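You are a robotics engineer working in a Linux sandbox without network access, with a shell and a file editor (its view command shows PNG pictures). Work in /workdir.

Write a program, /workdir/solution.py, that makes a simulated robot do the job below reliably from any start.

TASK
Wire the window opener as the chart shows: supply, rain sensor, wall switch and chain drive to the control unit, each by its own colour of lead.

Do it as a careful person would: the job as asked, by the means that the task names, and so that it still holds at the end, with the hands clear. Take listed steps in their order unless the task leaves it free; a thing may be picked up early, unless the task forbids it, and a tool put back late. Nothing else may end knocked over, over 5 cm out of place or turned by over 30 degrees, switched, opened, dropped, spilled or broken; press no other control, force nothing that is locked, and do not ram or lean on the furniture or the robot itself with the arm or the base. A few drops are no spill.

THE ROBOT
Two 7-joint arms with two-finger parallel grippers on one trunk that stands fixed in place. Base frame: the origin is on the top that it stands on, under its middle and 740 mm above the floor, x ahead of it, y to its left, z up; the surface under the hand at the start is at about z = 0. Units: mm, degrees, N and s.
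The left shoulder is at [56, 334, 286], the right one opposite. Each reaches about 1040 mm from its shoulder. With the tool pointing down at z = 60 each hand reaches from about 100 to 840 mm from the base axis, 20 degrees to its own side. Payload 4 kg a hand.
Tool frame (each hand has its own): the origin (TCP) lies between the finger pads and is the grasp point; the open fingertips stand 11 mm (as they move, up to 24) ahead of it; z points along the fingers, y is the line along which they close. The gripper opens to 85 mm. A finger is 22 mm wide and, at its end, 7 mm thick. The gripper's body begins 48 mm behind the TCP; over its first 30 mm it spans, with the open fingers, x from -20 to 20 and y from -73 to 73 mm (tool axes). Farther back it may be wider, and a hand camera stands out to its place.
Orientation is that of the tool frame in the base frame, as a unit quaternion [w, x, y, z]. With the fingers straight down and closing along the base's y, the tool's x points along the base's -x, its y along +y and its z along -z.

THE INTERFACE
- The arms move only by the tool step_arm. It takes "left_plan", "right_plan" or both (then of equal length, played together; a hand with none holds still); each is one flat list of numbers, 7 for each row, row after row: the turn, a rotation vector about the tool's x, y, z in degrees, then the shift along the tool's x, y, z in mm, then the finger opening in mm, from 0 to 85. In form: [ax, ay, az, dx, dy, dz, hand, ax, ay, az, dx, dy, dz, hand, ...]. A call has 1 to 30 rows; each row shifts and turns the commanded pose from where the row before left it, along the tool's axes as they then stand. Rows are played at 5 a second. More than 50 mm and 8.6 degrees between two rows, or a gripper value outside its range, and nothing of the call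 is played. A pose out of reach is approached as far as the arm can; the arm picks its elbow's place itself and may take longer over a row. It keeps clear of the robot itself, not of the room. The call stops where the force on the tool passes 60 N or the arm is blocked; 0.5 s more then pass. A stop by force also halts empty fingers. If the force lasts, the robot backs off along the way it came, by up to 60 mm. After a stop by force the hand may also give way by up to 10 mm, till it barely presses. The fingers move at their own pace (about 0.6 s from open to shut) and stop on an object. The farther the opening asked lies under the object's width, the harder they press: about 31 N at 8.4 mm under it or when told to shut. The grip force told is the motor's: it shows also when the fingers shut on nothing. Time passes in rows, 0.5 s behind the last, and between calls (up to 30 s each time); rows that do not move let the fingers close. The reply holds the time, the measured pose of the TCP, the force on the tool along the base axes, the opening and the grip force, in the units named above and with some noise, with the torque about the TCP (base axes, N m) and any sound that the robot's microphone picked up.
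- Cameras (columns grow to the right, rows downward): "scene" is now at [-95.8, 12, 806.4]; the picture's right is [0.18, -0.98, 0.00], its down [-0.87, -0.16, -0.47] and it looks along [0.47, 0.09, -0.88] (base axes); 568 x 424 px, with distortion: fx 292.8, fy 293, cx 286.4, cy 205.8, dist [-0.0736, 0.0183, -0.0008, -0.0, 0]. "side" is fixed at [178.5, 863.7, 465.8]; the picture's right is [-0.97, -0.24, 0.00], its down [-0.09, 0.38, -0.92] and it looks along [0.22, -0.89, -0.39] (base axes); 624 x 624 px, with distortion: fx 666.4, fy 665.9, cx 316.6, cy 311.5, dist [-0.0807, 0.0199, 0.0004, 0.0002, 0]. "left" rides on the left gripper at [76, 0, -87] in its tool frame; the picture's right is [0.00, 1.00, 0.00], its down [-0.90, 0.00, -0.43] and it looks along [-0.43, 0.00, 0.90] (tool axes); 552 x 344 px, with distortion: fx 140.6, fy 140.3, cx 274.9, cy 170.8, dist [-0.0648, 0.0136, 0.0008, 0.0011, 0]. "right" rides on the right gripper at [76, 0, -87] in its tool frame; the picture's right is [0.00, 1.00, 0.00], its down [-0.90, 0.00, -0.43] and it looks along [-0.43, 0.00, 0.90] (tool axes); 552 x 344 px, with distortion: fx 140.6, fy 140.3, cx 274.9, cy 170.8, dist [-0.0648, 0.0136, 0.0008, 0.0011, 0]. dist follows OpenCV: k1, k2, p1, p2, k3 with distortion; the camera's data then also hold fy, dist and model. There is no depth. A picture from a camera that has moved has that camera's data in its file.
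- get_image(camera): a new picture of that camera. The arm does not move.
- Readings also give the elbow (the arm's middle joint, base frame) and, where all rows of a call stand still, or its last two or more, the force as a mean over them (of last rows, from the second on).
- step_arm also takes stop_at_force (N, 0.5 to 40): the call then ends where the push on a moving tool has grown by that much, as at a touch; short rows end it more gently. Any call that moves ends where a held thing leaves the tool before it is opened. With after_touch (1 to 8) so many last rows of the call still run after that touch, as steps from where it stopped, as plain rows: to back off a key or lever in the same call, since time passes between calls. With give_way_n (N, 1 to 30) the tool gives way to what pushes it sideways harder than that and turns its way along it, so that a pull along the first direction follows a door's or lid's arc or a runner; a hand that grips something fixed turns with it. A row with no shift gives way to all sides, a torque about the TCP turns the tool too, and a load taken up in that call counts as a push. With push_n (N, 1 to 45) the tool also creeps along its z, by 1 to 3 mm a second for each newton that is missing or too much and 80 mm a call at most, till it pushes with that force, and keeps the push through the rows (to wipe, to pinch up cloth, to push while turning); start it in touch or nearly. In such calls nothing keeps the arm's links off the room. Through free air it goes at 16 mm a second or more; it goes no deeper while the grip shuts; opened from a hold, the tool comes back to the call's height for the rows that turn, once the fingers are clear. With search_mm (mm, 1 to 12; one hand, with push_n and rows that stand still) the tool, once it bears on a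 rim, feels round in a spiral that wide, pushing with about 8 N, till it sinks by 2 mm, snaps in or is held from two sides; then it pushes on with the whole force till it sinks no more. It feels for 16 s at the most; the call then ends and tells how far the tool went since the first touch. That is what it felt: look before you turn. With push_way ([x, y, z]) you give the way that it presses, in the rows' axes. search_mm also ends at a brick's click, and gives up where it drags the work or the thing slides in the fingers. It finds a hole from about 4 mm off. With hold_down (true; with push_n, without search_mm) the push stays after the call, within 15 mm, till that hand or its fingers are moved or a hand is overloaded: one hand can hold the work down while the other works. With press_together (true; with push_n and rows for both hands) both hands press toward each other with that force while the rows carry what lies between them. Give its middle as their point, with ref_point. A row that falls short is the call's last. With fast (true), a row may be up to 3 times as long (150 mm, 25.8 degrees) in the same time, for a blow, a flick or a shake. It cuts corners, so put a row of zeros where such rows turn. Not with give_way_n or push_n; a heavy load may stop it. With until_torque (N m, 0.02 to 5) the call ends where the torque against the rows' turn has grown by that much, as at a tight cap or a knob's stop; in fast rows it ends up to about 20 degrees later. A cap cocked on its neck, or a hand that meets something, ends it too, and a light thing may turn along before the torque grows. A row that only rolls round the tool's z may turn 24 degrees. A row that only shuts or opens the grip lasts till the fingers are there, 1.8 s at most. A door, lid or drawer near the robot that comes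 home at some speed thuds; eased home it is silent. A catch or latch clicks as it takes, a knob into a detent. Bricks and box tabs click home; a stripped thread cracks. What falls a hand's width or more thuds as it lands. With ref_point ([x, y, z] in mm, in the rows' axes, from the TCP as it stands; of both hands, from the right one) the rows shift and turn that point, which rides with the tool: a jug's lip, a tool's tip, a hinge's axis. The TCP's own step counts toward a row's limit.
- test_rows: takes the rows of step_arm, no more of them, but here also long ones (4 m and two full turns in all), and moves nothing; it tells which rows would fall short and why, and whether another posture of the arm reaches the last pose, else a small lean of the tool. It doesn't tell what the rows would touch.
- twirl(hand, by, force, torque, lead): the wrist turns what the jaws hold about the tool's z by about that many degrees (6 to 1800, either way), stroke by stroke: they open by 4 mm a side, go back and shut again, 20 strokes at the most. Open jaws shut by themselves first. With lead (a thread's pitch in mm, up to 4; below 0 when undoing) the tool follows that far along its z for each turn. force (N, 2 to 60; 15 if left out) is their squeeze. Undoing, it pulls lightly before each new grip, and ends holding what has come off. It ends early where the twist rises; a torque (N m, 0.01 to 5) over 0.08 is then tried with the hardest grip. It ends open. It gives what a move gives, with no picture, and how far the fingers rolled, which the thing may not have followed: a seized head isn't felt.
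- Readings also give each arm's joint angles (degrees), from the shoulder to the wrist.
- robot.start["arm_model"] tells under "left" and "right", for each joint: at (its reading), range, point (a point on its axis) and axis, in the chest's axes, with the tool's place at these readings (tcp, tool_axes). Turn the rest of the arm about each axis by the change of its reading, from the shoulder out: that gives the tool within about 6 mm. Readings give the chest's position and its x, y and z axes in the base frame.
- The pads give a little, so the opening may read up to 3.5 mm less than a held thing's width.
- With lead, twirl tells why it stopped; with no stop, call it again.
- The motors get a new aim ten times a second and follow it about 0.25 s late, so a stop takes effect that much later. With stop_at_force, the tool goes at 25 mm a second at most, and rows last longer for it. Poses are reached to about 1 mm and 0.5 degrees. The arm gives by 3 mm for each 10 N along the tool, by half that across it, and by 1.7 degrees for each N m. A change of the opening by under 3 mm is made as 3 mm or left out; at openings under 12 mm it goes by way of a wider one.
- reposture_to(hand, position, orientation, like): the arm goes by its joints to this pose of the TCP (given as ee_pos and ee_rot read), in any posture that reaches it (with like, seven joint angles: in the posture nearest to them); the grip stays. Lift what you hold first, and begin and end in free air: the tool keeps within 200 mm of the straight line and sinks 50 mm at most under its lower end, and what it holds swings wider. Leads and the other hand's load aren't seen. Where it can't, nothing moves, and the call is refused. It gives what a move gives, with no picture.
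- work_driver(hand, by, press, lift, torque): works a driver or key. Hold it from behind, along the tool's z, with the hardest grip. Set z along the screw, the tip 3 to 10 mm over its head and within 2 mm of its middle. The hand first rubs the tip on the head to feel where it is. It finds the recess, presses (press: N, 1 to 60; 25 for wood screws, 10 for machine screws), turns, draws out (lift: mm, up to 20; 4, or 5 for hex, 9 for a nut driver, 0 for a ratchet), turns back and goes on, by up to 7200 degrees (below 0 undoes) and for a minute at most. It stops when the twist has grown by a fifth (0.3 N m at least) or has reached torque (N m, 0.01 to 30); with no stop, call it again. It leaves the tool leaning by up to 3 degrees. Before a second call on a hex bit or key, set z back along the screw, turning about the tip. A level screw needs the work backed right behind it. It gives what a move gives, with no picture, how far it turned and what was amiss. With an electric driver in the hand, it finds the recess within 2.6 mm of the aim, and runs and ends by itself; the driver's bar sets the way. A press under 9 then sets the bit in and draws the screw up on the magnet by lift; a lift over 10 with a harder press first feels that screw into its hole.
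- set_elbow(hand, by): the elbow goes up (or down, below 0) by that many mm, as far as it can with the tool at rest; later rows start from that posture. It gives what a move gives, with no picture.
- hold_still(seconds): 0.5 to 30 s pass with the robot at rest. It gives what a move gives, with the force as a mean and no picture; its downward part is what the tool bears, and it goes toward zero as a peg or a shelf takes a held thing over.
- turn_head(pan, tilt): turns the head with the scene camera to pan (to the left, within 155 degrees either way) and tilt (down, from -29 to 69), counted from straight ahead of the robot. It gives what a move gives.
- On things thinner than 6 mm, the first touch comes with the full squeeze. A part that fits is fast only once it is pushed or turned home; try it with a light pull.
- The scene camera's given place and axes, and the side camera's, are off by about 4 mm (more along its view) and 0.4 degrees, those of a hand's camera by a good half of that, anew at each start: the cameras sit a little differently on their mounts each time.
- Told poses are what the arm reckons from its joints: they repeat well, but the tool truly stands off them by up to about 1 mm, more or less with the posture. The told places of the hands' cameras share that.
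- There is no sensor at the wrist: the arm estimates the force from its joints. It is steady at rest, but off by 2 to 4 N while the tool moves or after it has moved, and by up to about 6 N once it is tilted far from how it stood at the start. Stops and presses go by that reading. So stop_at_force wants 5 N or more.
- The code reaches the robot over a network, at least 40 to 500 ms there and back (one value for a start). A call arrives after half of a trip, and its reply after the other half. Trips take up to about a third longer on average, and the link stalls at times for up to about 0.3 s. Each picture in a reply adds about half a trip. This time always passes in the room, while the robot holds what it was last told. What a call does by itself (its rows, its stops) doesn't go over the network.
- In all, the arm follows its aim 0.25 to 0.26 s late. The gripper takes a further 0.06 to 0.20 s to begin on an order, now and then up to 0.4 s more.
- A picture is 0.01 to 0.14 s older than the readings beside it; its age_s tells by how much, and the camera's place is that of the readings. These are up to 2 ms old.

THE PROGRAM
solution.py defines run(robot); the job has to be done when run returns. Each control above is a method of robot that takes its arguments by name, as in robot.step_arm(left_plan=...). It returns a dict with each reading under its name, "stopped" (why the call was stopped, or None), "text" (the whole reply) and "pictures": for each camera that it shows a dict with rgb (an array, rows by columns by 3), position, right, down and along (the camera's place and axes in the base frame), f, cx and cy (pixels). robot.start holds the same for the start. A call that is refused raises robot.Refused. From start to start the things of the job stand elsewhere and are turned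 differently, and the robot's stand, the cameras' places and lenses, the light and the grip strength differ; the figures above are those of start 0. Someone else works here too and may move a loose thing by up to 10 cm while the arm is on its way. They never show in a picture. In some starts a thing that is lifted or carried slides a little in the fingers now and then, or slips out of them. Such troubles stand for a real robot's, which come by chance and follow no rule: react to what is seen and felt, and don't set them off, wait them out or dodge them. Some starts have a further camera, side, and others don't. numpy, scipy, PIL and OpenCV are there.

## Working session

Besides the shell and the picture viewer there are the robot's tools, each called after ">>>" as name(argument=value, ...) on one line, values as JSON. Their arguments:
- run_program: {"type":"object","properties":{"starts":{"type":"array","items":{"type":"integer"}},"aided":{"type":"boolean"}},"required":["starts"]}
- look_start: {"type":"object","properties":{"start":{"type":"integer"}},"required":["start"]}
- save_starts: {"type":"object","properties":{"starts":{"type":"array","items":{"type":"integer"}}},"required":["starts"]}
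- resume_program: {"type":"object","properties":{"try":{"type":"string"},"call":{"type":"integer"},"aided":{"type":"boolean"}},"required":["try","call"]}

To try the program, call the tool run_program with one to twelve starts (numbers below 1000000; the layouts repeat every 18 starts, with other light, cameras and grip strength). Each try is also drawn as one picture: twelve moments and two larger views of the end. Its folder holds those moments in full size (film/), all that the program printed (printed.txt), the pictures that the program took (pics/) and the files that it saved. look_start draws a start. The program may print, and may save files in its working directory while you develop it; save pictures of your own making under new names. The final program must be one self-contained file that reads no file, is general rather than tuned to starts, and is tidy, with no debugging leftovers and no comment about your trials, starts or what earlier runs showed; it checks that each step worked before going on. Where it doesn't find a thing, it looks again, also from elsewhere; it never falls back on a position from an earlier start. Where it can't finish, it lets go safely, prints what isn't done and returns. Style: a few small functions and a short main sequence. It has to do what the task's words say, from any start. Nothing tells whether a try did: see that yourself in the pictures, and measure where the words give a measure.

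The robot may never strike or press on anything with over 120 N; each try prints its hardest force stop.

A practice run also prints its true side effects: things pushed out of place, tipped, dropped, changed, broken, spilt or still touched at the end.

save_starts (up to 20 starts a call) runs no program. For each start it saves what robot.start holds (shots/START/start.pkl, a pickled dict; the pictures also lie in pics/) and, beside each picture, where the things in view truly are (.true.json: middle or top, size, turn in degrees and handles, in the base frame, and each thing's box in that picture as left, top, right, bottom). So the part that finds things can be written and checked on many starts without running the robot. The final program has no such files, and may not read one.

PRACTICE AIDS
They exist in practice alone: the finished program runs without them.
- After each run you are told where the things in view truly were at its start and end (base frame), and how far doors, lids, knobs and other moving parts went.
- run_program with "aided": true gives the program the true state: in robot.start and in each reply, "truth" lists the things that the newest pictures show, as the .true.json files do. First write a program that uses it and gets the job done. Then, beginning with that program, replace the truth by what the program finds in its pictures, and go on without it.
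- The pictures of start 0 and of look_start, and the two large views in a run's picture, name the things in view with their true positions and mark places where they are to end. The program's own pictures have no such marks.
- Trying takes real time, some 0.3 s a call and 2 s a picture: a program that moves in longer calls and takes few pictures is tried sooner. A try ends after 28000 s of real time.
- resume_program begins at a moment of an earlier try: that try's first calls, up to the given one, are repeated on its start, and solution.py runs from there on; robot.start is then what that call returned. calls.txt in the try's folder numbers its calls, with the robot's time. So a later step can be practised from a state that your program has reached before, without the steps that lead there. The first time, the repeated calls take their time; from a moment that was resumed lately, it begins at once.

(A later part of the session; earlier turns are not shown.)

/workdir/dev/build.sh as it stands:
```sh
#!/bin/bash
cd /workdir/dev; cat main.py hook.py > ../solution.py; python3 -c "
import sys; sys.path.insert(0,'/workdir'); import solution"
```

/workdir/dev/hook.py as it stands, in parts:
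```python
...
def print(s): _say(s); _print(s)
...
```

View /workdir/runs/028_start90014/film.png

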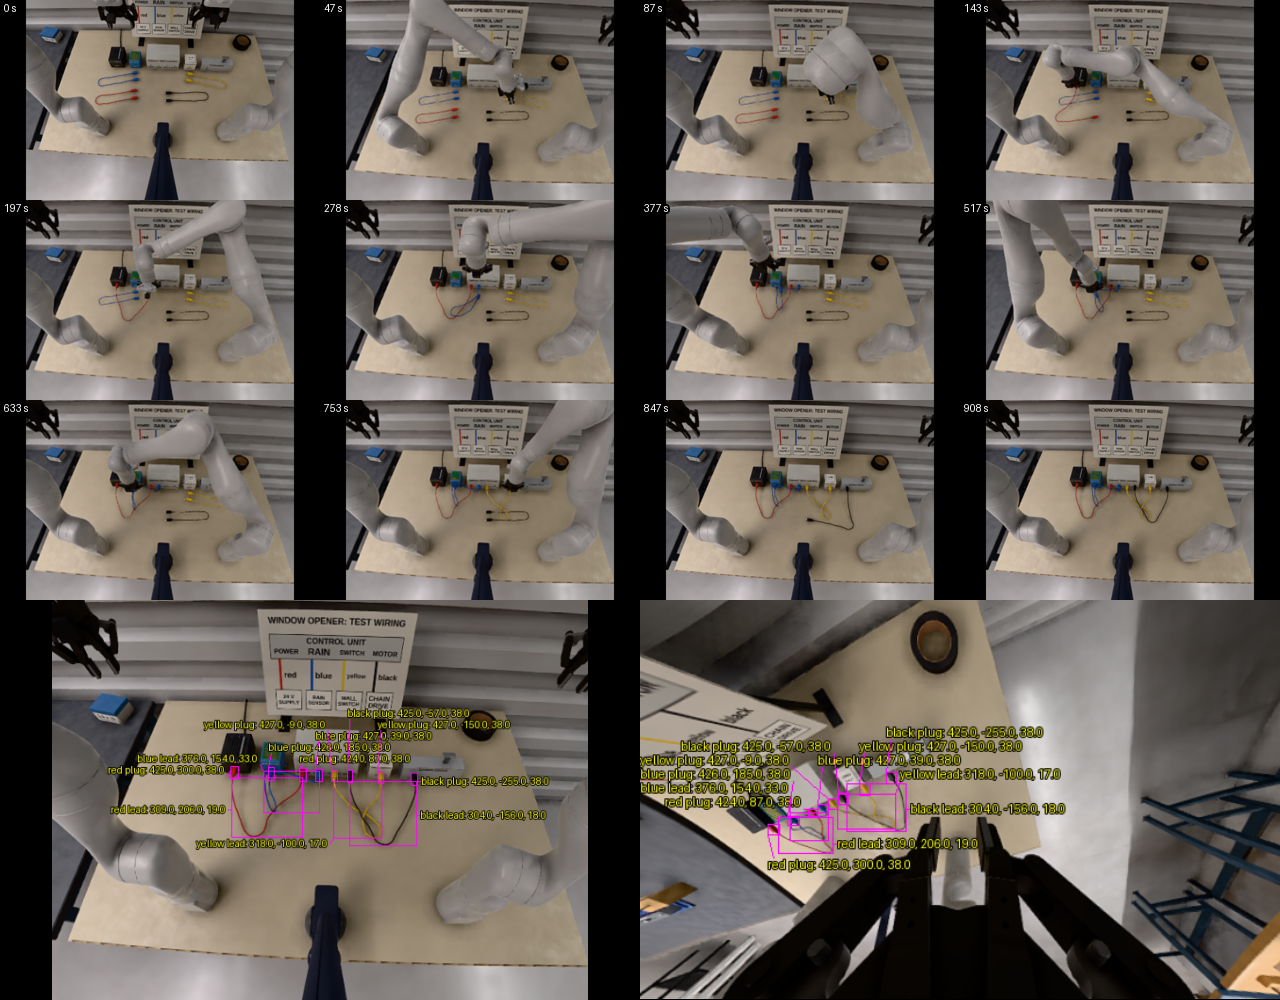

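View /workdir/runs/028_start54009/film.png

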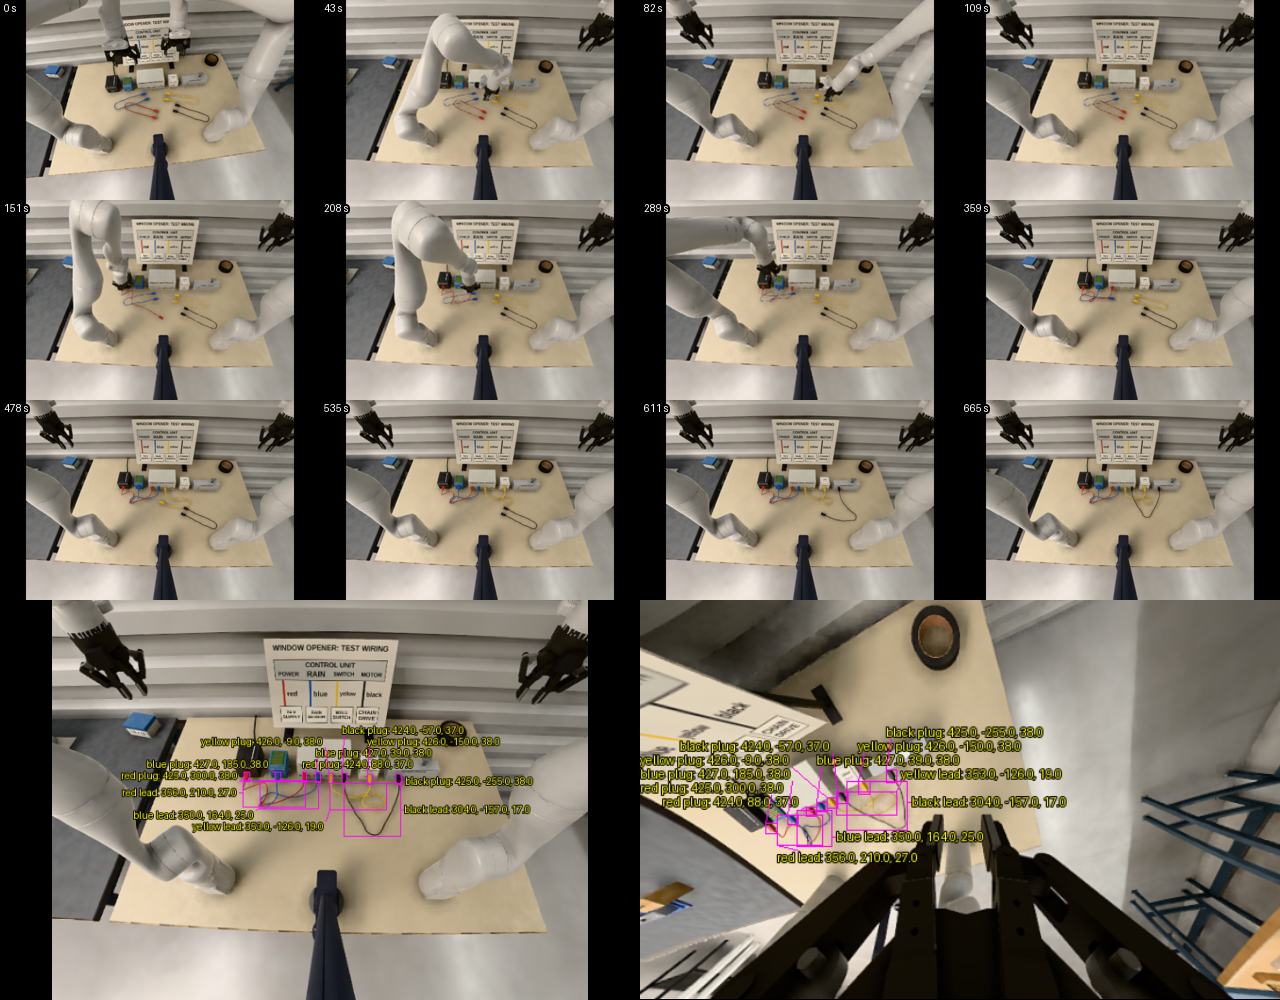

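```bash
cd /workdir; ls runs/028_start90014; for s in 54009 90014; do echo == $s; grep -v "step_arm$" runs/028_start$s/calls.txt | tr '\n' ';' | cut -c1-2600; echo; done; cd dev; ./build.sh
```

```text
calls.txt
film
film.png
pics
printed.txt
solution.py
== 54009
3 15.9 s reposture_to;6 30.6 s reposture_to;7 31.8 s turn_head;8 31.9 s get_image;12 38.9 s get_image;15 42.7 s get_image;18 45.0 s get_image;21 51.1 s get_image;24 53.5 s get_image;27 55.7 s get_image;30 71.1 s reposture_to;34 77.0 s get_image;37 79.5 s get_image;40 81.9 s get_image;43 88.0 s get_image;46 90.4 s get_image;49 93.0 s get_image;52 109.3 s reposture_to;53 109.4 s get_image;56 117.0 s get_image;77 177.2 s reposture_to;78 177.3 s get_image;81 183.6 s get_image;106 240.7 s reposture_to;107 240.8 s get_image;110 246.9 s get_image;129 294.8 s reposture_to;130 294.9 s get_image;133 301.0 s get_image;144 328.3 s get_image;147 334.5 s get_image;157 359.1 s get_image;160 364.6 s get_image;183 420.3 s reposture_to;184 420.4 s get_image;187 426.7 s get_image;208 477.6 s reposture_to;209 477.7 s get_image;212 484.1 s get_image;233 534.5 s get_image;236 541.8 s get_image;261 611.0 s get_image;264 616.9 s get_image;283 665.1 s get_image;

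== 90014
3 15.2 s reposture_to;6 28.7 s reposture_to;7 29.9 s turn_head;8 30.0 s get_image;12 37.1 s get_image;15 39.5 s get_image;18 41.8 s get_image;21 48.2 s get_image;24 50.8 s get_image;27 53.3 s get_image;30 69.1 s reposture_to;34 75.3 s get_image;37 79.1 s get_image;40 81.5 s get_image;43 87.7 s get_image;46 90.2 s get_image;49 92.6 s get_image;52 109.2 s reposture_to;53 109.3 s get_image;56 115.4 s get_image;76 165.6 s get_image;79 173.0 s get_image;102 225.5 s get_image;105 230.9 s get_image;127 282.3 s get_image;130 288.7 s get_image;187 406.9 s get_image;190 413.0 s get_image;243 536.6 s get_image;246 541.1 s get_image;271 599.5 s get_image;274 606.7 s get_image;277 609.5 s get_image;302 662.1 s get_image;305 668.4 s get_image;324 715.6 s get_image;327 722.0 s get_image;350 775.4 s get_image;353 781.6 s get_image;375 846.7 s reposture_to;376 846.8 s get_image;379 852.2 s get_image;403 908.3 s reposture_to;404 908.4 s get_image;
```

>>> run_program(starts=[54009,90014,212,72013,207], aided=true)

```text
start 54009: the program ran to its end; ended at 675 s after 294 calls; force stops 0; side effects: none; picture: runs/029_start54009/film.png
truly, at the start (base frame, mm): red lead middle [284.0, 124.0, 4.0]; red plug middle [207.0, 13.0, 8.0], turned 123.0 degrees; red plug middle [253.0, -3.0, 8.0], turned -130.0 degrees; blue lead middle [343.0, 191.0, 4.0]; blue plug middle [354.0, 52.0, 8.0], turned 42.0 degrees; blue plug middle [398.0, 74.0, 8.0], turned -29.0 degrees; yellow lead middle [324.0, -218.0, 3.0]; yellow plug middle [336.0, -83.0, 8.0], turned -106.0 degrees; yellow plug middle [383.0, -96.0, 8.0], turned -101.0 degrees; black lead middle [200.0, -258.0, 3.0]; black plug middle [238.0, -131.0, 8.0], turned -137.0 degrees; black plug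 middle [281.0, -153.0, 8.0], turned -114.0 degrees
truly, at the end (base frame, mm): red lead middle [363.0, 208.0, 34.0]; red plug middle [424.0, 87.0, 38.0], turned 135.0 degrees; red plug middle [424.0, 300.0, 38.0], turned -96.0 degrees; blue lead middle [367.0, 170.0, 24.0]; blue plug middle [427.0, 185.0, 38.0], turned 62.0 degrees; blue plug middle [427.0, 39.0, 38.0], turned 142.0 degrees; yellow lead middle [355.0, -126.0, 19.0]; yellow plug middle [427.0, -150.0, 38.0], turned -1.0 degrees; yellow plug middle [427.0, -9.0, 38.0], turned 37.0 degrees; black lead middle [304.0, -157.0, 17.0]; black plug middle [424.0, -57.0, 37.0], turned -11.0 degrees; black plug middle [425.0, -255.0, 38.0], turned -77.0 degrees
blue lead: the plug did not come up with the hand

start 90014: the program ran to its end; ended at 993 s after 450 calls; force stops 0; side effects: none; picture: runs/029_start90014/film.png
truly, at the start (base frame, mm): red lead middle [229.0, 299.0, 3.0]; red plug middle [233.0, 166.0, 8.0], turned -81.0 degrees; red plug middle [280.0, 177.0, 8.0], turned -76.0 degrees; blue lead middle [349.0, 306.0, 3.0]; blue plug middle [356.0, 171.0, 8.0], turned -59.0 degrees; blue plug middle [402.0, 182.0, 8.0], turned -86.0 degrees; yellow lead middle [359.0, -277.0, 3.0]; yellow plug middle [361.0, -142.0, 8.0], turned -101.0 degrees; yellow plug middle [408.0, -151.0, 8.0], turned -96.0 degrees; black lead middle [258.0, -156.0, 3.0]; black plug middle [225.0, -27.0, 8.0], turned -107.0 degrees; black plug middle [273.0, -24.0, 8.0], turned -83.0 degrees
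truly, at the end (base frame, mm): red lead middle [306.0, 186.0, 17.0]; red plug middle [425.0, 87.0, 38.0], turned 170.0 degrees; red plug middle [425.0, 300.0, 38.0], turned -141.0 degrees; blue lead middle [335.0, 93.0, 32.0]; blue plug middle [427.0, 185.0, 38.0], turned -89.0 degrees; blue plug middle [426.0, 39.0, 38.0], turned -97.0 degrees; yellow lead middle [348.0, -118.0, 26.0]; yellow plug middle [427.0, -150.0, 38.0], turned 2.0 degrees; yellow plug middle [427.0, -9.0, 38.0], turned 86.0 degrees; black lead middle [304.0, -157.0, 18.0]; black plug middle [425.0, -57.0, 38.0], turned 9.0 degrees; black plug middle [425.0, -255.0, 38.0], turned -4.0 degrees
blue lead: the plug is not where it was seen
blue lead: no loose plug was found
blue lead: the plug did not snap in

start 212: the program ran to its end; ended at 667 s after 253 calls; force stops 0; side effects: none; picture: runs/029_start212/film.png
truly, at the start (base frame, mm): red lead middle [229.0, 299.0, 3.0]; red plug middle [233.0, 166.0, 8.0], turned -81.0 degrees; red plug middle [280.0, 177.0, 8.0], turned -76.0 degrees; blue lead middle [349.0, 306.0, 3.0]; blue plug middle [356.0, 171.0, 8.0], turned -59.0 degrees; blue plug middle [402.0, 182.0, 8.0], turned -86.0 degrees; yellow lead middle [359.0, -277.0, 3.0]; yellow plug middle [361.0, -142.0, 8.0], turned -101.0 degrees; yellow plug middle [408.0, -151.0, 8.0], turned -96.0 degrees; black lead middle [258.0, -156.0, 3.0]; black plug middle [225.0, -27.0, 8.0], turned -107.0 degrees; black plug middle [273.0, -24.0, 8.0], turned -83.0 degrees
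truly, at the end (base frame, mm): red lead middle [309.0, 192.0, 14.0]; red plug middle [424.0, 87.0, 37.0], turned -175.0 degrees; red plug middle [425.0, 300.0, 38.0], turned -161.0 degrees; blue lead middle [315.0, 126.0, 18.0]; blue plug middle [427.0, 185.0, 38.0], turned 71.0 degrees; blue plug middle [427.0, 39.0, 38.0], turned -116.0 degrees; yellow lead middle [325.0, -110.0, 19.0]; yellow plug middle [427.0, -150.0, 38.0], turned 90.0 degrees; yellow plug middle [427.0, -9.0, 38.0], turned 87.0 degrees; black lead middle [304.0, -157.0, 17.0]; black plug middle [424.0, -57.0, 38.0], turned 2.0 degrees; black plug middle [425.0, -255.0, 38.0], turned 55.0 degrees

start 72013: the program ran to its end; ended at 594 s after 267 calls; force stops 0; side effects: none; picture: runs/029_start72013/film.png
truly, at the start (base frame, mm): red lead middle [254.0, 167.0, 3.0]; red plug middle [196.0, 47.0, 8.0], turned 154.0 degrees; red plug middle [242.0, 36.0, 8.0], turned -166.0 degrees; blue lead middle [265.0, 253.0, 4.0]; blue plug middle [291.0, 121.0, 8.0], turned -62.0 degrees; blue plug middle [337.0, 138.0, 8.0], turned 58.0 degrees; yellow lead middle [400.0, -269.0, 3.0]; yellow plug middle [337.0, -157.0, 8.0], turned -67.0 degrees; yellow plug middle [378.0, -132.0, 8.0], turned 28.0 degrees; black lead middle [258.0, -277.0, 3.0]; black plug middle [231.0, -147.0, 8.0], turned -109.0 degrees; black plug middle [279.0, -146.0, 8.0], turned -86.0 degrees
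truly, at the end (base frame, mm): red lead middle [307.0, 202.0, 16.0]; red plug middle [424.0, 87.0, 38.0], turned 171.0 degrees; red plug middle [425.0, 300.0, 38.0], turned -92.0 degrees; blue lead middle [331.0, 148.0, 20.0]; blue plug middle [427.0, 185.0, 38.0], turned -153.0 degrees; blue plug middle [427.0, 39.0, 38.0], turned 143.0 degrees; yellow lead middle [388.0, -159.0, 39.0]; yellow plug middle [427.0, -150.0, 38.0], turned 75.0 degrees; yellow plug middle [427.0, -10.0, 38.0], turned 10.0 degrees; black lead middle [303.0, -153.0, 17.0]; black plug middle [425.0, -57.0, 38.0], turned 26.0 degrees; black plug middle [424.0, -254.0, 38.0], turned 4.0 degrees

start 207: the program ran to its end; ended at 800 s after 312 calls; force stops 0; side effects: none; picture: runs/029_start207/film.png
truly, at the start (base frame, mm): red lead middle [284.0, 124.0, 4.0]; red plug middle [207.0, 13.0, 8.0], turned 123.0 degrees; red plug middle [253.0, -3.0, 8.0], turned -130.0 degrees; blue lead middle [343.0, 191.0, 4.0]; blue plug middle [354.0, 52.0, 8.0], turned 42.0 degrees; blue plug middle [398.0, 74.0, 8.0], turned -29.0 degrees; yellow lead middle [324.0, -218.0, 3.0]; yellow plug middle [336.0, -83.0, 8.0], turned -106.0 degrees; yellow plug middle [383.0, -96.0, 8.0], turned -101.0 degrees; black lead middle [200.0, -258.0, 3.0]; black plug middle [238.0, -131.0, 8.0], turned -137.0 degrees; black plug middle [281.0, -153.0, 8.0], turned -114.0 degrees; tape roll middle [670.0, -520.0, 20.0], turned -90.0 degrees
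truly, at the end (base frame, mm): red lead middle [360.0, 210.0, 33.0]; red plug middle [424.0, 87.0, 38.0], turned 152.0 degrees; red plug middle [425.0, 300.0, 38.0], turned -90.0 degrees; blue lead middle [365.0, 169.0, 25.0]; blue plug middle [427.0, 185.0, 38.0], turned 57.0 degrees; blue plug middle [426.0, 39.0, 38.0], turned 137.0 degrees; yellow lead middle [319.0, -96.0, 18.0]; yellow plug middle [427.0, -150.0, 38.0], turned 83.0 degrees; yellow plug middle [427.0, -9.0, 38.0], turned 19.0 degrees; black lead middle [304.0, -157.0, 18.0]; black plug middle [425.0, -57.0, 38.0], turned 33.0 degrees; black plug middle [425.0, -255.0, 38.0], turned -41.0 degrees
blue lead: the plug did not come up with the hand
```

```bash
cd /workdir; python3 - <<'E'
for s,a,b in ((54009,107,184),(90014,127,302)):
    L=[l.split() for l in open(f'runs/028_start{s}/calls.txt')]
    print(s,' '.join(f"{L[i][0]}:{float(L[i][1])-float(L[i-1][1]):.1f}{'' if L[i][3]=='step_arm' else L[i][3][0].upper()}" for i in range(a-1,b)))
E
cd dev; python3 sm.py '029_start90014' | cut -c1-260;  python3 sm.py '029_start54009' | cut -c1-260
cat > ../solution.py <<'E'
def run(robot):
    s = robot.start
    print('\n'.join(l for l in s['text'].split('\n') if not l.startswith(('chest', 'head'))))
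    print([(t['name'], [round(c) for c in t['centre']]) for t in s.get('truth', []) if 'plug' in t['name']])
E
```

```text
54009 107:0.1G 108:5.2 109:0.8 110:0.1G 111:1.7 112:0.9 113:1.4 114:0.8 115:4.8 116:1.3 117:2.8 118:5.3 119:1.1 120:1.4 121:0.8 122:5.2 123:1.6 124:1.1 125:1.4 126:2.0 127:8.4 128:2.5 129:3.4R 130:0.1G 131:5.3 132:0.8 133:0.0G 134:2.4 135:0.7 136:1.4 137:0.8 138:4.8 139:1.2 140:2.1 141:1.2 142:8.3 143:4.4 144:0.0G 145:4.6 146:1.5 147:0.1G 148:1.8 149:0.8 150:1.3 151:0.8 152:4.6 153:1.0 154:1.4 155:9.3 156:3.6 157:0.0G 158:4.6 159:0.8 160:0.1G 161:1.8 162:0.8 163:1.4 164:0.7 165:4.8 166:1.2 167:1.2 168:2.7 169:3.4 170:1.2 171:1.4 172:0.8 173:5.3 174:1.6 175:1.6 176:1.5 177:1.6 178:1.2 179:1.6 180:2.0 181:8.2 182:3.4 183:6.3R 184:0.1G
90014 127:0.1G 128:4.7 129:1.6 130:0.1G 131:1.7 132:0.8 133:1.4 134:0.8 135:4.6 136:1.3 137:2.8 138:6.2 139:1.2 140:1.5 141:0.9 142:4.7 143:1.6 144:1.6 145:1.6 146:1.6 147:1.6 148:1.7 149:1.6 150:1.6 151:1.6 152:2.0 153:1.7 154:2.0 155:0.8 156:1.0 157:0.8 158:1.4 159:1.7 160:1.6 161:1.6 162:1.7 163:1.6 164:1.6 165:1.6 166:1.6 167:1.8 168:2.4 169:3.2 170:1.2 171:2.9 172:2.1 173:9.6 174:2.5 175:2.9 176:1.2 177:4.1 178:0.8 179:0.8 180:0.8 181:1.4 182:0.8 183:1.5 184:2.1 185:8.3 186:2.6 187:0.1G 188:4.4 189:1.6 190:0.1G 191:1.9 192:0.8 193:1.4 194:1.0 195:4.8 196:2.3 197:0.8 198:1.2 199:3.6 200:1.0 201:2.2 202:2.8 203:2.5 204:1.2 205:1.4 206:0.9 207:3.9 208:17.2 209:1.7 210:1.6 211:1.6 212:1.6 213:1.7 214:1.6 215:1.6 216:1.6 217:1.7 218:2.0 219:0.8 220:0.8 221:0.8 222:1.4 223:0.8 224:3.1 225:1.4 226:8.3 227:2.4 228:3.0 229:1.2 230:4.0 231:0.8 232:0.8 233:0.8 234:5.9 235:1.6 236:1.6 237:1.6 238:0.8 239:1.2 240:2.0 241:8.4 242:2.4 243:0.1G 244:3.6 245:0.8 246:0.1G 247:2.1 248:0.8 249:1.4 250:0.8 251:4.7 252:2.8 253:0.8 254:1.4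 255:3.8 256:1.2 257:2.7 258:1.7 259:1.2 260:1.4 261:0.8 262:5.2 263:1.6 264:0.9 265:3.0 266:3.0 267:3.4 268:1.2 269:9.6 270:2.8 271:0.1G 272:5.5 273:1.6 274:0.1G 275:1.9 276:0.8 277:0.1G 278:2.0 279:0.8 280:1.4 281:0.8 282:4.7 283:0.8 284:1.2 285:3.6 286:1.0 287:1.3 288:2.8 289:3.5 290:1.3 291:1.3 292:1.0 293:0.8 294:0.8 295:5.1 296:1.6 297:1.0 298:1.2 299:2.0 300:8.3 301:4.2 302:0.1G
== 029_start90014
     ([439.3 15.9 0.1],[-1.2 -0.6 0.6 -0.3 0.3 0.1],15)
     ([439.7 15.6 0.1],[0.7 -1.8 -4.3 0.1 -0.1 -0.2],16)
  53 supply r [-159  162  -78] -4,0,r0,t12,o24 in[ 5  0 20] mv1 g14.8/15.2 F10 q1.28 snap press
  75 POWER  r [-206  150  -78] -4,180,r0,t-12,o24 in[-3  0 20] mv1 g14.8/14.8 F12 q1.27 snap press
 101 RAIN   r [-38 172 -76] -8,0,r8,t22,o21 in[11  0 28] mv1 g14.8/15.2 F12 q1.31 snap press
 124 rain s l [-56  48  -8] -4,0,r0,t12,o21 in[38  8 29] mv15 g3.5/3.5 F7 q1.25 sweep-52 lay
 141  q1.17 q0.84 q- <blue lead: the plug is not where it was seen>
 153  g0.0/0.0 F1 SCAN <blue lead: no loose plug was found> press press
 220 rain s l [-52   7 -13] -8,0,r0,t12,o21 in[43  6 13] mv19 g3.5/3.5 F6 q1.23 sweep-44 lay
 238 rain s l [-51 -11  11] -4,0,r0,t12,o24 in[33 -7  6] mv2 g6.2/6.2 F5 q1.31 sweep-36 lay
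 256 rain s l [-56  -9  39] -4,0,r0,t12,o24 in[23  0  0] mv13 g14.8/0.0 F34 q1.26 sweep-20 search press press press <blue lead: the plug did not snap in> press press
 314 SWITCH l [ -32 -167   79] -4,0,r-16,t12,o21 in[ 5  0 26] mv1 g16.0/15.6 F17 q1.29 snap press
 337 wall s r [-60 -19  36] -8,0,r0,t12,o24 in[10  0 21] mv1 g14.8/14.8 F19 q1.19 q1.27 sweep-20 snap press
 366 chain  r [-167  -39   92] -4,0,r0,t12,o24 in[ 4  0 20] mv1 g15.2/14.8 F17 q1.34 snap press
 392 MOTOR  r [-214  -46   83] -4,0,r0,t12,o24 in[ 4  0 20] mv1 g15.2/15.2 F18 q1.29 snap press
 418 rain s l [-21 175  45] -4,0,r0,t32,o24 in[ 1  1 33] mv9 g14.8/15.2 F17 q1.28 sweep-20 snap press
 450  
== 029_start54009
     ([438.6 15.2 -0. ],[0.2 0.8 1. 0.1 -0.1 -0.2],16)
     ([440.7 14.6 -0.1],[-2.2 0.7 1.9 0.1 -0.1 0.2],16)
  53 supply l [-187  -18 -117] -4,0,r0,t12,o24 in[ 2 -1 19] mv2 g14.8/14.8 F11 q1.31 snap press
  76 POWER  l [-230   -1 -121] -4,0,r0,t12,o24 in[ 3 -1 19] mv3 g14.8/14.8 F21 q1.31 search snap press
 103 rain s l [-88  46 -80] -4,0,r0,t12,o24 in[ 6 -1 20] mv1 g14.8/14.8 F12 q1.28 snap press
 126 RAIN   l [-42  64 -81] 16,0,r20,t0,o24 in[-15  -1  23] mv1 g15.2/15.2 F6 q1.24 <blue lead: the plug did not come up with the hand>
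 140 RAIN   l [-46  57 -84] 16,0,r16,t0,o24 in[-15   0  22] mv1 g15.2/15.2 F3 q1.26 sweep20 lay
 157 RAIN   l [-91  58 -93] -4,0,r0,t12,o24 in[ 6 -1 21] mv2 g14.8/14.8 F17 q1.29 snap press
 185 SWITCH r [ -58 -113   74] -4,0,r0,t12,o24 in[ 6 -1 21] mv6 g14.8/14.8 F37 q1.30 snap press
 217 wall s r [-129   19   80] -4,0,r0,t12,o24 in[ 6 -1 20] mv1 g15.2/14.8 F14 q1.26 snap press
 242 chain  l [-158 -167   63] -4,0,r0,t12,o24 in[ 4  1 19] mv2 g15.2/14.8 F19 q1.25 snap press
 271 MOTOR  l [-201 -145   63] -4,0,r0,t12,o24 in[ 4  1 21] mv2 g14.8/14.8 F15 q1.25 snap press
 294  
```

>>> resume_program(try="028_start54009", call=153, aided=true)

```text
start 54009: the program ran to its end; ended at 345 s after 0 calls; force stops 1, the hardest at 60 N; side effects: none; picture: runs/030_start54009/film.png
truly, at the start (base frame, mm): red lead middle [284.0, 124.0, 4.0]; red plug middle [207.0, 13.0, 8.0], turned 123.0 degrees; red plug middle [253.0, -3.0, 8.0], turned -130.0 degrees; blue lead middle [343.0, 191.0, 4.0]; blue plug middle [354.0, 52.0, 8.0], turned 42.0 degrees; blue plug middle [398.0, 74.0, 8.0], turned -29.0 degrees; yellow lead middle [324.0, -218.0, 3.0]; yellow plug middle [336.0, -83.0, 8.0], turned -106.0 degrees; yellow plug middle [383.0, -96.0, 8.0], turned -101.0 degrees; black lead middle [200.0, -258.0, 3.0]; black plug middle [238.0, -131.0, 8.0], turned -137.0 degrees; black plug middle [281.0, -153.0, 8.0], turned -114.0 degrees
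truly, at the end (base frame, mm): red lead middle [361.0, 208.0, 28.0]; red plug middle [424.0, 87.0, 39.0], turned 24.0 degrees; red plug middle [425.0, 300.0, 38.0], turned -89.0 degrees; blue lead middle [358.0, 230.0, 15.0]; blue plug middle [427.0, 185.0, 38.0], turned 97.0 degrees; blue plug middle [357.0, 83.0, 8.0], turned -14.0 degrees; yellow lead middle [324.0, -218.0, 3.0]; yellow plug middle [336.0, -83.0, 8.0], turned -106.0 degrees; yellow plug middle [383.0, -96.0, 8.0], turned -101.0 degrees; black lead middle [200.0, -258.0, 3.0]; black plug middle [238.0, -131.0, 8.0], turned -137.0 degrees; black plug middle [281.0, -153.0, 8.0], turned -114.0 degrees
t: 344.8
left_ee_pos: [391.2, 117.6, 31.9]
left_ee_rot: [0.07, 0.75, -0.652, 0.081]
left_ft_force: [0.6, 0.9, 0.7]
left_mean force: [-1.11, 1.86, 3.3]
left_ft_torque: [-0.07, 0.08, 0.02]
left_finger_gap: 0.0
left_gripper_force: 36.1
left_joint angles: [15.5, 36.3, -12.1, 123.8, -13.1, 14.1, 69.6]
left_elbow: [300.9, 268.9, 626.1]
right_ee_pos: [412.2, -477.5, 430.2]
right_ee_rot: [-0.001, 0.982, -0.191, -0.002]
right_ft_force: [1.5, 1.8, -2.4]
right_mean force: [1.5, 1.72, -2.39]
right_ft_torque: [-0.13, 0.29, -0.03]
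right_finger_gap: 30.0
right_gripper_force: 0.1
right_joint angles: [-21.1, 9.7, 2.5, 73.1, -0.5, 97.5, 1.5]
right_elbow: [124.9, -361.0, 700.9]
left joints allow a turn about the tool's z of: [190.0, -300.0]
stops so far: 1, the hardest at 60 N
stopped in row 2 (left hand): the force on the tool passed its limit at 60 N (the readings are from after the stop); the commanded pose is now the measured one
[('red plug', [424, 87, 39]), ('red plug', [425, 300, 38]), ('blue plug', [427, 185, 38]), ('blue plug', [357, 83, 8]), ('yellow plug', [336, -83, 8]), ('yellow plug', [383, -96, 8]), ('black plug', [238, -131, 8]), ('black plug', [281, -153, 8])]
```

>>> resume_program(try="028_start90014", call=238, aided=true)

```text
start 90014: the program ran to its end; ended at 523 s after 0 calls; force stops 1, the hardest at 68 N; side effects: opn blue lead is still touched; picture: runs/031_start90014/film.png
truly, at the start (base frame, mm): red lead middle [229.0, 299.0, 3.0]; red plug middle [233.0, 166.0, 8.0], turned -81.0 degrees; red plug middle [280.0, 177.0, 8.0], turned -76.0 degrees; blue lead middle [349.0, 306.0, 3.0]; blue plug middle [356.0, 171.0, 8.0], turned -59.0 degrees; blue plug middle [402.0, 182.0, 8.0], turned -86.0 degrees; yellow lead middle [359.0, -277.0, 3.0]; yellow plug middle [361.0, -142.0, 8.0], turned -101.0 degrees; yellow plug middle [408.0, -151.0, 8.0], turned -96.0 degrees; black lead middle [258.0, -156.0, 3.0]; black plug middle [225.0, -27.0, 8.0], turned -107.0 degrees; black plug middle [273.0, -24.0, 8.0], turned -83.0 degrees
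truly, at the end (base frame, mm): red lead middle [306.0, 196.0, 17.0]; red plug middle [424.0, 88.0, 37.0], turned -162.0 degrees; red plug middle [425.0, 300.0, 38.0], turned -145.0 degrees; blue lead middle [353.0, 137.0, 24.0]; blue plug middle [381.0, 177.0, 8.0], turned -63.0 degrees; blue plug middle [427.0, 40.0, 38.0], turned 89.0 degrees; yellow lead middle [359.0, -277.0, 3.0]; yellow plug middle [361.0, -142.0, 8.0], turned -101.0 degrees; yellow plug middle [408.0, -151.0, 8.0], turned -96.0 degrees; black lead middle [258.0, -156.0, 3.0]; black plug middle [225.0, -27.0, 8.0], turned -107.0 degrees; black plug middle [273.0, -24.0, 8.0], turned -83.0 degrees
t: 522.5
left_ee_pos: [400.9, 185.2, 53.8]
left_ee_rot: [0.003, 0.995, 0.0, 0.105]
left_ft_force: [-1.3, -0.4, 2.1]
left_ft_torque: [-0.2, -0.22, 0.01]
left_finger_gap: 3.9
left_gripper_force: 3.4
left_joint angles: [32.9, 29.3, 7.7, 131.4, 8.2, 8.8, -34.5]
left_elbow: [236.1, 223.0, 652.1]
right_ee_pos: [410.7, -476.3, 431.2]
right_ee_rot: [0.002, 0.981, -0.193, 0.0]
right_ft_force: [-0.1, -1.1, -2.5]
right_ft_torque: [0.14, -0.07, -0.09]
right_finger_gap: 30.0
right_gripper_force: 0.2
right_joint angles: [-13.5, 9.1, 11.6, 73.9, -1.7, 97.2, 2.4]
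right_elbow: [124.0, -351.1, 701.0]
left joints allow a turn about the tool's z of: [280.0, -220.0]
stops so far: 1, the hardest at 68 N
[('red plug', [424, 88, 37]), ('red plug', [425, 300, 38]), ('blue plug', [381, 177, 8]), ('blue plug', [427, 40, 38]), ('yellow plug', [361, -142, 8]), ('yellow plug', [408, -151, 8]), ('black plug', [225, -27, 8]), ('black plug', [273, -24, 8])]
```

>>> resume_program(try="028_start54009", call=152, aided=true)

```text
start 54009: the program ran to its end; ended at 344 s after 0 calls; force stops 0; side effects: none; picture: runs/032_start54009/film.png
truly, at the start (base frame, mm): red lead middle [284.0, 124.0, 4.0]; red plug middle [207.0, 13.0, 8.0], turned 123.0 degrees; red plug middle [253.0, -3.0, 8.0], turned -130.0 degrees; blue lead middle [343.0, 191.0, 4.0]; blue plug middle [354.0, 52.0, 8.0], turned 42.0 degrees; blue plug middle [398.0, 74.0, 8.0], turned -29.0 degrees; yellow lead middle [324.0, -218.0, 3.0]; yellow plug middle [336.0, -83.0, 8.0], turned -106.0 degrees; yellow plug middle [383.0, -96.0, 8.0], turned -101.0 degrees; black lead middle [200.0, -258.0, 3.0]; black plug middle [238.0, -131.0, 8.0], turned -137.0 degrees; black plug middle [281.0, -153.0, 8.0], turned -114.0 degrees
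truly, at the end (base frame, mm): red lead middle [361.0, 208.0, 28.0]; red plug middle [424.0, 87.0, 39.0], turned 23.0 degrees; red plug middle [425.0, 300.0, 38.0], turned -89.0 degrees; blue lead middle [364.0, 231.0, 15.0]; blue plug middle [427.0, 185.0, 38.0], turned 103.0 degrees; blue plug middle [397.0, 85.0, 8.0], turned 5.0 degrees; yellow lead middle [324.0, -218.0, 3.0]; yellow plug middle [336.0, -83.0, 8.0], turned -106.0 degrees; yellow plug middle [383.0, -96.0, 8.0], turned -101.0 degrees; black lead middle [200.0, -258.0, 3.0]; black plug middle [238.0, -131.0, 8.0], turned -137.0 degrees; black plug middle [281.0, -153.0, 8.0], turned -114.0 degrees
t: 343.8
left_ee_pos: [391.6, 117.0, 28.1]
left_ee_rot: [0.07, 0.75, -0.652, 0.081]
left_ft_force: [-0.4, 0.7, -1.2]
left_ft_torque: [-0.1, -0.13, 0.1]
left_finger_gap: 24.1
left_gripper_force: 0.1
left_joint angles: [15.6, 37.0, -12.1, 123.7, -13.1, 13.6, 69.7]
left_elbow: [304.1, 267.9, 623.2]
right_ee_pos: [412.0, -477.7, 430.3]
right_ee_rot: [-0.001, 0.982, -0.191, -0.002]
right_ft_force: [1.5, 1.7, -2.3]
right_ft_torque: [-0.13, 0.29, -0.03]
right_finger_gap: 30.0
right_gripper_force: 0.1
right_joint angles: [-21.1, 9.7, 2.5, 73.1, -0.5, 97.5, 1.5]
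right_elbow: [125.0, -361.1, 701.0]
left joints allow a turn about the tool's z of: [190.0, -300.0]
[('red plug', [424, 87, 39]), ('red plug', [425, 300, 38]), ('blue plug', [427, 185, 38]), ('blue plug', [397, 85, 8]), ('yellow plug', [336, -83, 8]), ('yellow plug', [383, -96, 8]), ('black plug', [238, -131, 8]), ('black plug', [281, -153, 8])]
```

>>> resume_program(try="028_start90014", call=200, aided=true)

```text
start 90014: the program ran to its end; ended at 432 s after 0 calls; force stops 1, the hardest at 68 N; side effects: opn blue lead a is still touched; picture: runs/033_start90014/film.png
truly, at the start (base frame, mm): red lead middle [229.0, 299.0, 3.0]; red plug middle [233.0, 166.0, 8.0], turned -81.0 degrees; red plug middle [280.0, 177.0, 8.0], turned -76.0 degrees; blue lead middle [349.0, 306.0, 3.0]; blue plug middle [356.0, 171.0, 8.0], turned -59.0 degrees; blue plug middle [402.0, 182.0, 8.0], turned -86.0 degrees; yellow lead middle [359.0, -277.0, 3.0]; yellow plug middle [361.0, -142.0, 8.0], turned -101.0 degrees; yellow plug middle [408.0, -151.0, 8.0], turned -96.0 degrees; black lead middle [258.0, -156.0, 3.0]; black plug middle [225.0, -27.0, 8.0], turned -107.0 degrees; black plug middle [273.0, -24.0, 8.0], turned -83.0 degrees
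truly, at the end (base frame, mm): red lead middle [306.0, 196.0, 17.0]; red plug middle [424.0, 87.0, 37.0], turned -169.0 degrees; red plug middle [425.0, 300.0, 38.0], turned -139.0 degrees; blue lead middle [362.0, 135.0, 19.0]; blue plug middle [403.0, 149.0, 12.0], turned -167.0 degrees; blue plug middle [427.0, 39.0, 38.0], turned 90.0 degrees; yellow lead middle [359.0, -277.0, 3.0]; yellow plug middle [361.0, -142.0, 8.0], turned -101.0 degrees; yellow plug middle [408.0, -151.0, 8.0], turned -96.0 degrees; black lead middle [258.0, -156.0, 3.0]; black plug middle [225.0, -27.0, 8.0], turned -107.0 degrees; black plug middle [273.0, -24.0, 8.0], turned -83.0 degrees
t: 431.8
left_ee_pos: [396.0, 148.1, 25.5]
left_ee_rot: [-0.012, 0.988, 0.113, 0.102]
left_ft_force: [-1.2, 0.9, 2.1]
left_mean force: [-1.41, 0.88, 2.14]
left_ft_torque: [-0.19, -0.21, 0.07]
left_finger_gap: 14.8
left_gripper_force: 19.2
left_joint angles: [42.5, 35.5, 9.7, 127.6, 18.1, 9.9, -65.6]
left_elbow: [244.1, 168.0, 628.1]
right_ee_pos: [410.6, -476.3, 431.0]
right_ee_rot: [0.002, 0.981, -0.193, 0.001]
right_ft_force: [0.0, -1.0, -2.4]
right_mean force: [0.04, -1.0, -2.4]
right_ft_torque: [0.12, -0.06, -0.09]
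right_finger_gap: 30.0
right_gripper_force: 0.1
right_joint angles: [-13.5, 9.1, 11.6, 73.9, -1.7, 97.1, 2.4]
right_elbow: [123.9, -351.1, 700.9]
left joints allow a turn about the tool's z of: [300.0, -200.0]
stops so far: 1, the hardest at 68 N
[('red plug', [424, 87, 37]), ('red plug', [425, 300, 38]), ('blue plug', [403, 149, 12]), ('blue plug', [427, 39, 38]), ('yellow plug', [361, -142, 8]), ('yellow plug', [408, -151, 8]), ('black plug', [225, -27, 8]), ('black plug', [273, -24, 8])]
```

```bash
cd /workdir; awk '/^126 /,/^158 /' runs/029_start54009/log.txt | cut -c1-230
```

```text
126 t0 get_i scene red[424, 87, 39] red[424, 300, 37] blu[427, 185, 38] blu[397, 77, 8] yel[336, -83, 8] yel[383, -96, 8] bla[238, -131, 8] bla[281, -153, 8]
# plugs (red) -> ()
# plugs (blue) -> ([-41.9 62.5 -76.2] q0.94)
# plugs (yellow) -> ([-103.1 -101.8 70.7] q1.02,[-56.2 -113.9 71.3] q1.02)
# plugs (black) -> ([-158.8 -169.7 63.1] q1.09,[-202.1 -148.4 63.2] q1.08)
# open_sockets () -> (RAIN,wall switch,SWITCH,chain drive,MOTOR)
# plan ((left,right),[-41.9 62.5 -76.2],RAIN) -> (left,G(16,0,r20,t0,o24,d24.0),None)
127 t302 step_ l n15 [387.8 112.5 133.6 -76.4 0.1 -0.4] F[1 0 1] g29.6
128 t303 step_ l n1 [387.8 112.6 133.6 -76.4 0. -0.3] F[1 0 0] g29.6
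129 t0 get_i left
# plugs (black) -> ()
# plugs (blue,[-41.9 62.5 -76.2],(60,60)) -> ([-42.5 63.9 -80.6] q1.24)
# clutter 16:0/0 8:0/0 0:0/0 -4:11/15 -8:15/15 -16:15/15 -26:15/15 -38:0/0 -50:0/0
# inspect (left,G(16,0,r20,t0,o24,d24.0),[-41.9 62.5 -76.2],blue) -> ([-42.5 63.9 -80.6] q1.24,.)
# plan ((left),[-42.5 63.9 -80.6],RAIN,.) -> (left,G(16,0,r20,t0,o24,d24.0),None)
130 t305 step_ l n3 [390.7 62.2 120. -80.4 19.9 0.2] F[1 1 -1] g23.7
131 t306 step_ l n1 [390.9 62.1 120.3 -80.4 20. 0.1] F[1 1 0] g23.7
132 t308 step_ l n4 [390.3 61.9 68.9 -80.4 20. 0.1] F[1 1 -1] g23.7
133 t308 step_ l n1 [390.6 61.6 69.6 -80.4 20. 0.3] F[1 1 -1] g23.7
134 t313 step_ l n20 [390.1 62. 28.8 -80.7 20. -0.2] F[1 1 0] g23.7 stop_at_force
# entry 16
# straddle (left,G(16,0,r20,t0,o24,d24.0),[-42.5 63.9 -80.6],16) -> None
135 t314 step_ l n2 [390.7 60.9 31.4 -81. 20.3 -0.2] F[0 2 6] g15.2 in[-14.8 -0.8 23.2]
136 t317 step_ l n7 [387. 56.8 61.3 -80.8 19.3 0.7] F[-1 -2 -1] g15.2 in[-14.3 -0.2 24.6] stop_at_force stopped in row 6 (left): force
137 t318 step_ l n2 [387.2 59.6 61. -81.1 19.3 0.1] F[2 2 0] g24.1
138 t326 step_ l n24 [386.3 59.4 249. -81.1 19.3 0.2] F[1 1 0] g24.1 stop_at_force
139 t330 step_ l n15 [412.4 478.1 430.5 22.4 -0.2 0.3] F[0 0 1] g30.0 j[-5 9 23 74 -4 97 5]
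blue lead: the plug did not come up with the hand
140 t0 get_i scene red[424, 88, 39] red[424, 300, 37] blu[427, 185, 38] blu[393, 70, 8] yel[336, -83, 8] yel[383, -96, 8] bla[238, -131, 8] bla[281, -153, 8]
# plugs (red) -> ()
# plugs (blue) -> ([-45.5 54.8 -80.6] q0.93)
# plugs (yellow) -> ([-56.2 -113.7 71.3] q1.02,[-103.1 -101.9 71.2] q1.01)
# plugs (black) -> ([-158.7 -169.8 62.5] q1.10,[-202.1 -148.2 63.2] q1.08)
# open_sockets () -> (RAIN,wall switch,SWITCH,chain drive,MOTOR)
# plan ((left,right),[-45.5 54.8 -80.6],RAIN) -> (left,G(16,0,r16,t0,o24,d22.7),None)
141 t335 step_ l n15 [384.2 104. 134. -81.1 -0.1 -0.2] F[0 1 0] g30.0
142 t335 step_ l n1 [384.5 104.2 134.4 -80.9 -0.2 -0. ] F[0 1 0] g30.0
143 t0 get_i left
# plugs (black) -> ()
# plugs (blue,[-45.5 54.8 -80.6],(60,60)) -> ([-46.2 56.9 -84.4] q1.26)
# clutter 16:4/4 8:4/4 0:0/0 -4:0/0 -8:0/0 -16:0/4 -26:15/15 -38:15/15 -50:0/0
# inspect (left,G(16,0,r16,t0,o24,d22.7),[-45.5 54.8 -80.6],blue) -> ([-46.2 56.9 -84.4] q1.26,.)
# plan ((left),[-46.2 56.9 -84.4],RAIN,.) -> (left,G(16,0,r16,t0,o24,d22.7),None)
144 t338 step_ l n3 [387.2 51.7 119.8 -84.7 16. -0.1] F[-1 1 -1] g24.1
145 t338 step_ l n1 [388. 52.1 120.1 -84.4 16. -0.2] F[1 1 -1] g24.1
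146 t340 step_ l n4 [388.8 51.6 68.7 -84.4 16. -0.2] F[1 1 0] g24.1
147 t341 step_ l n1 [388.9 51.6 69. -84.5 16. -0.2] F[1 1 0] g24.1
148 t345 step_ l n20 [387.7 51.8 29. -84.3 15.9 0.3] F[1 1 0] g24.1 stop_at_force
149 t346 step_ l n2 [387.6 55.2 29.2 -84.4 15.9 -0.1] F[0 1 0] g24.1 stop_at_force
# entry 20
# straddle (left,G(16,0,r16,t0,o24,d22.7),[-46.2 56.9 -84.4],20) -> None
150 t348 step_ l n2 [388. 54.7 30.5 -84.4 16. -0.1] F[1 1 3] g15.2 in[-14.7 -0.3 22.5]
151 t350 step_ l n7 [387.5 55.1 85.2 -84.4 15.9 -0.1] F[-1 0 -2] g15.2 in[-14.2 -0.9 22.3] stop_at_force
# pick (left,G(16,0,r16,t0,o24,d22.7),[-46.2 56.9 -84.4],.) -> G(16,0,r16,t0,o24,d23.9)
# plugs (black) -> ([-158.7 -169.8 62.5] q1.10,[-202.1 -148.2 63.2] q1.08)
# free_spot (left,G(16,0,r16,t0,o24,d23.9),[-45.5 54.8 -80.6],[-46.2 56.9 -84.4],RAIN) -> [348.9 56.2 31.4 -84.4 0. 0. ]
152 t353 step_ l n4 [348.4 56.9 70.6 -84.8 0.5 0.2] F[0 0 0] g15.2 in[-14.2 -0.7 22.6] stop_at_force
153 t356 step_ l n14 [348.9 56.5 31.6 -84.2 -0. 0.2] F[1 0 -1] g15.2 in[-14.6 -0.6 21.6] stop_at_force
154 t357 step_ l n2 [348.9 56.5 31.6 -84.2 -0. 0.2] F[1 0 0] g37.7
155 t367 step_ l n28 [349.4 56.2 250.5 -84.2 -0. 0.2] F[2 0 -1] g38.1 stop_at_force
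156 t371 step_ l n16 [414.3 476.8 430.6 22. 0.4 -0.2] F[2 0 0] g30.0 j[-8 10 18 73 -3 97 4]
157 t0 get_i scene red[424, 88, 39] red[424, 300, 37] blu[427, 185, 38] blu[348, 72, 8] yel[336, -83, 8] yel[383, -96, 8] bla[238, -131, 8] bla[281, -153, 8]
# plugs (red) -> ()
# plugs (blue) -> ([-91. 56.8 -90. ] q0.98)
# plugs (yellow) -> ([-102.8 -101.9 71.2] q1.02,[-56.2 -113.6 71.2] q1.02)
# plugs (black) -> ([-158.9 -169.9 63.2] q1.09,[-202.2 -147.9 64.3] q1.08)
# open_sockets () -> (RAIN,wall switch,SWITCH,chain drive,MOTOR)
# plan ((left,right),[-91. 56.8 -90. ],RAIN) -> (left,G(-4,0,r0,t12,o24,d19.7),G(-4,0,r0,t12,o24,d19.7))
158 t375 step_ l n17 [347.9 105.9 135.8 -90.1 0.2 11.9] F[2 -1 1] g30.0
```

>>> resume_program(try="028_start90014", call=167, aided=true)

```text
start 90014: the program ran to its end; ended at 356 s after 0 calls; force stops 0; side effects: opn blue lead a is still touched; opn blue lead is still touched; picture: runs/034_start90014/film.png
truly, at the start (base frame, mm): red lead middle [229.0, 299.0, 3.0]; red plug middle [233.0, 166.0, 8.0], turned -81.0 degrees; red plug middle [280.0, 177.0, 8.0], turned -76.0 degrees; blue lead middle [349.0, 306.0, 3.0]; blue plug middle [356.0, 171.0, 8.0], turned -59.0 degrees; blue plug middle [402.0, 182.0, 8.0], turned -86.0 degrees; yellow lead middle [359.0, -277.0, 3.0]; yellow plug middle [361.0, -142.0, 8.0], turned -101.0 degrees; yellow plug middle [408.0, -151.0, 8.0], turned -96.0 degrees; black lead middle [258.0, -156.0, 3.0]; black plug middle [225.0, -27.0, 8.0], turned -107.0 degrees; black plug middle [273.0, -24.0, 8.0], turned -83.0 degrees
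truly, at the end (base frame, mm): red lead middle [312.0, 210.0, 18.0]; red plug middle [424.0, 87.0, 37.0], turned -168.0 degrees; red plug middle [425.0, 300.0, 38.0], turned -137.0 degrees; blue lead middle [384.0, 154.0, 30.0]; blue plug middle [425.0, 185.0, 37.0], turned 117.0 degrees; blue plug middle [427.0, 40.0, 38.0], turned 86.0 degrees; yellow lead middle [359.0, -277.0, 3.0]; yellow plug middle [361.0, -142.0, 8.0], turned -101.0 degrees; yellow plug middle [408.0, -151.0, 8.0], turned -96.0 degrees; black lead middle [258.0, -156.0, 3.0]; black plug middle [225.0, -27.0, 8.0], turned -107.0 degrees; black plug middle [273.0, -24.0, 8.0], turned -83.0 degrees
t: 355.6
left_ee_pos: [392.0, 185.7, 52.3]
left_ee_rot: [-0.002, 0.995, -0.001, 0.103]
left_ft_force: [-54.4, -1.4, 7.3]
left_ft_torque: [-0.18, 0.87, -0.03]
left_finger_gap: 9.0
left_gripper_force: 29.2
left_joint angles: [25.9, 29.3, -3.0, 132.1, 41.6, 11.0, -68.7]
left_elbow: [247.1, 245.0, 653.1]
right_ee_pos: [410.7, -476.3, 431.2]
right_ee_rot: [0.002, 0.981, -0.193, 0.0]
right_ft_force: [-0.5, -0.7, -2.1]
right_ft_torque: [0.12, -0.06, -0.03]
right_finger_gap: 30.0
right_gripper_force: 0.2
right_joint angles: [-13.5, 9.1, 11.6, 73.9, -1.7, 97.2, 2.4]
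right_elbow: [124.0, -351.1, 701.0]
left joints allow a turn about the tool's z of: [280.0, -220.0]
[('red plug', [424, 87, 37]), ('red plug', [425, 300, 38]), ('blue plug', [425, 185, 37]), ('blue plug', [427, 40, 38]), ('yellow plug', [361, -142, 8]), ('yellow plug', [408, -151, 8]), ('black plug', [225, -27, 8]), ('black plug', [273, -24, 8])]
```

```bash
cd /workdir; cp solution.py dev/probe.py; cp dev/main_v11.py solution.py; md5sum solution.py dev/main.py; cat dev/probe.py
```

```text
b3092916fbdbae070c825e83bceeab47  solution.py
b3092916fbdbae070c825e83bceeab47  dev/main.py
def run(robot):
    s = robot.start
    print('\n'.join(l for l in s['text'].split('\n') if not l.startswith(('chest', 'head'))))
    print([(t['name'], [round(c) for c in t['centre']]) for t in s.get('truth', []) if 'plug' in t['name']])
```

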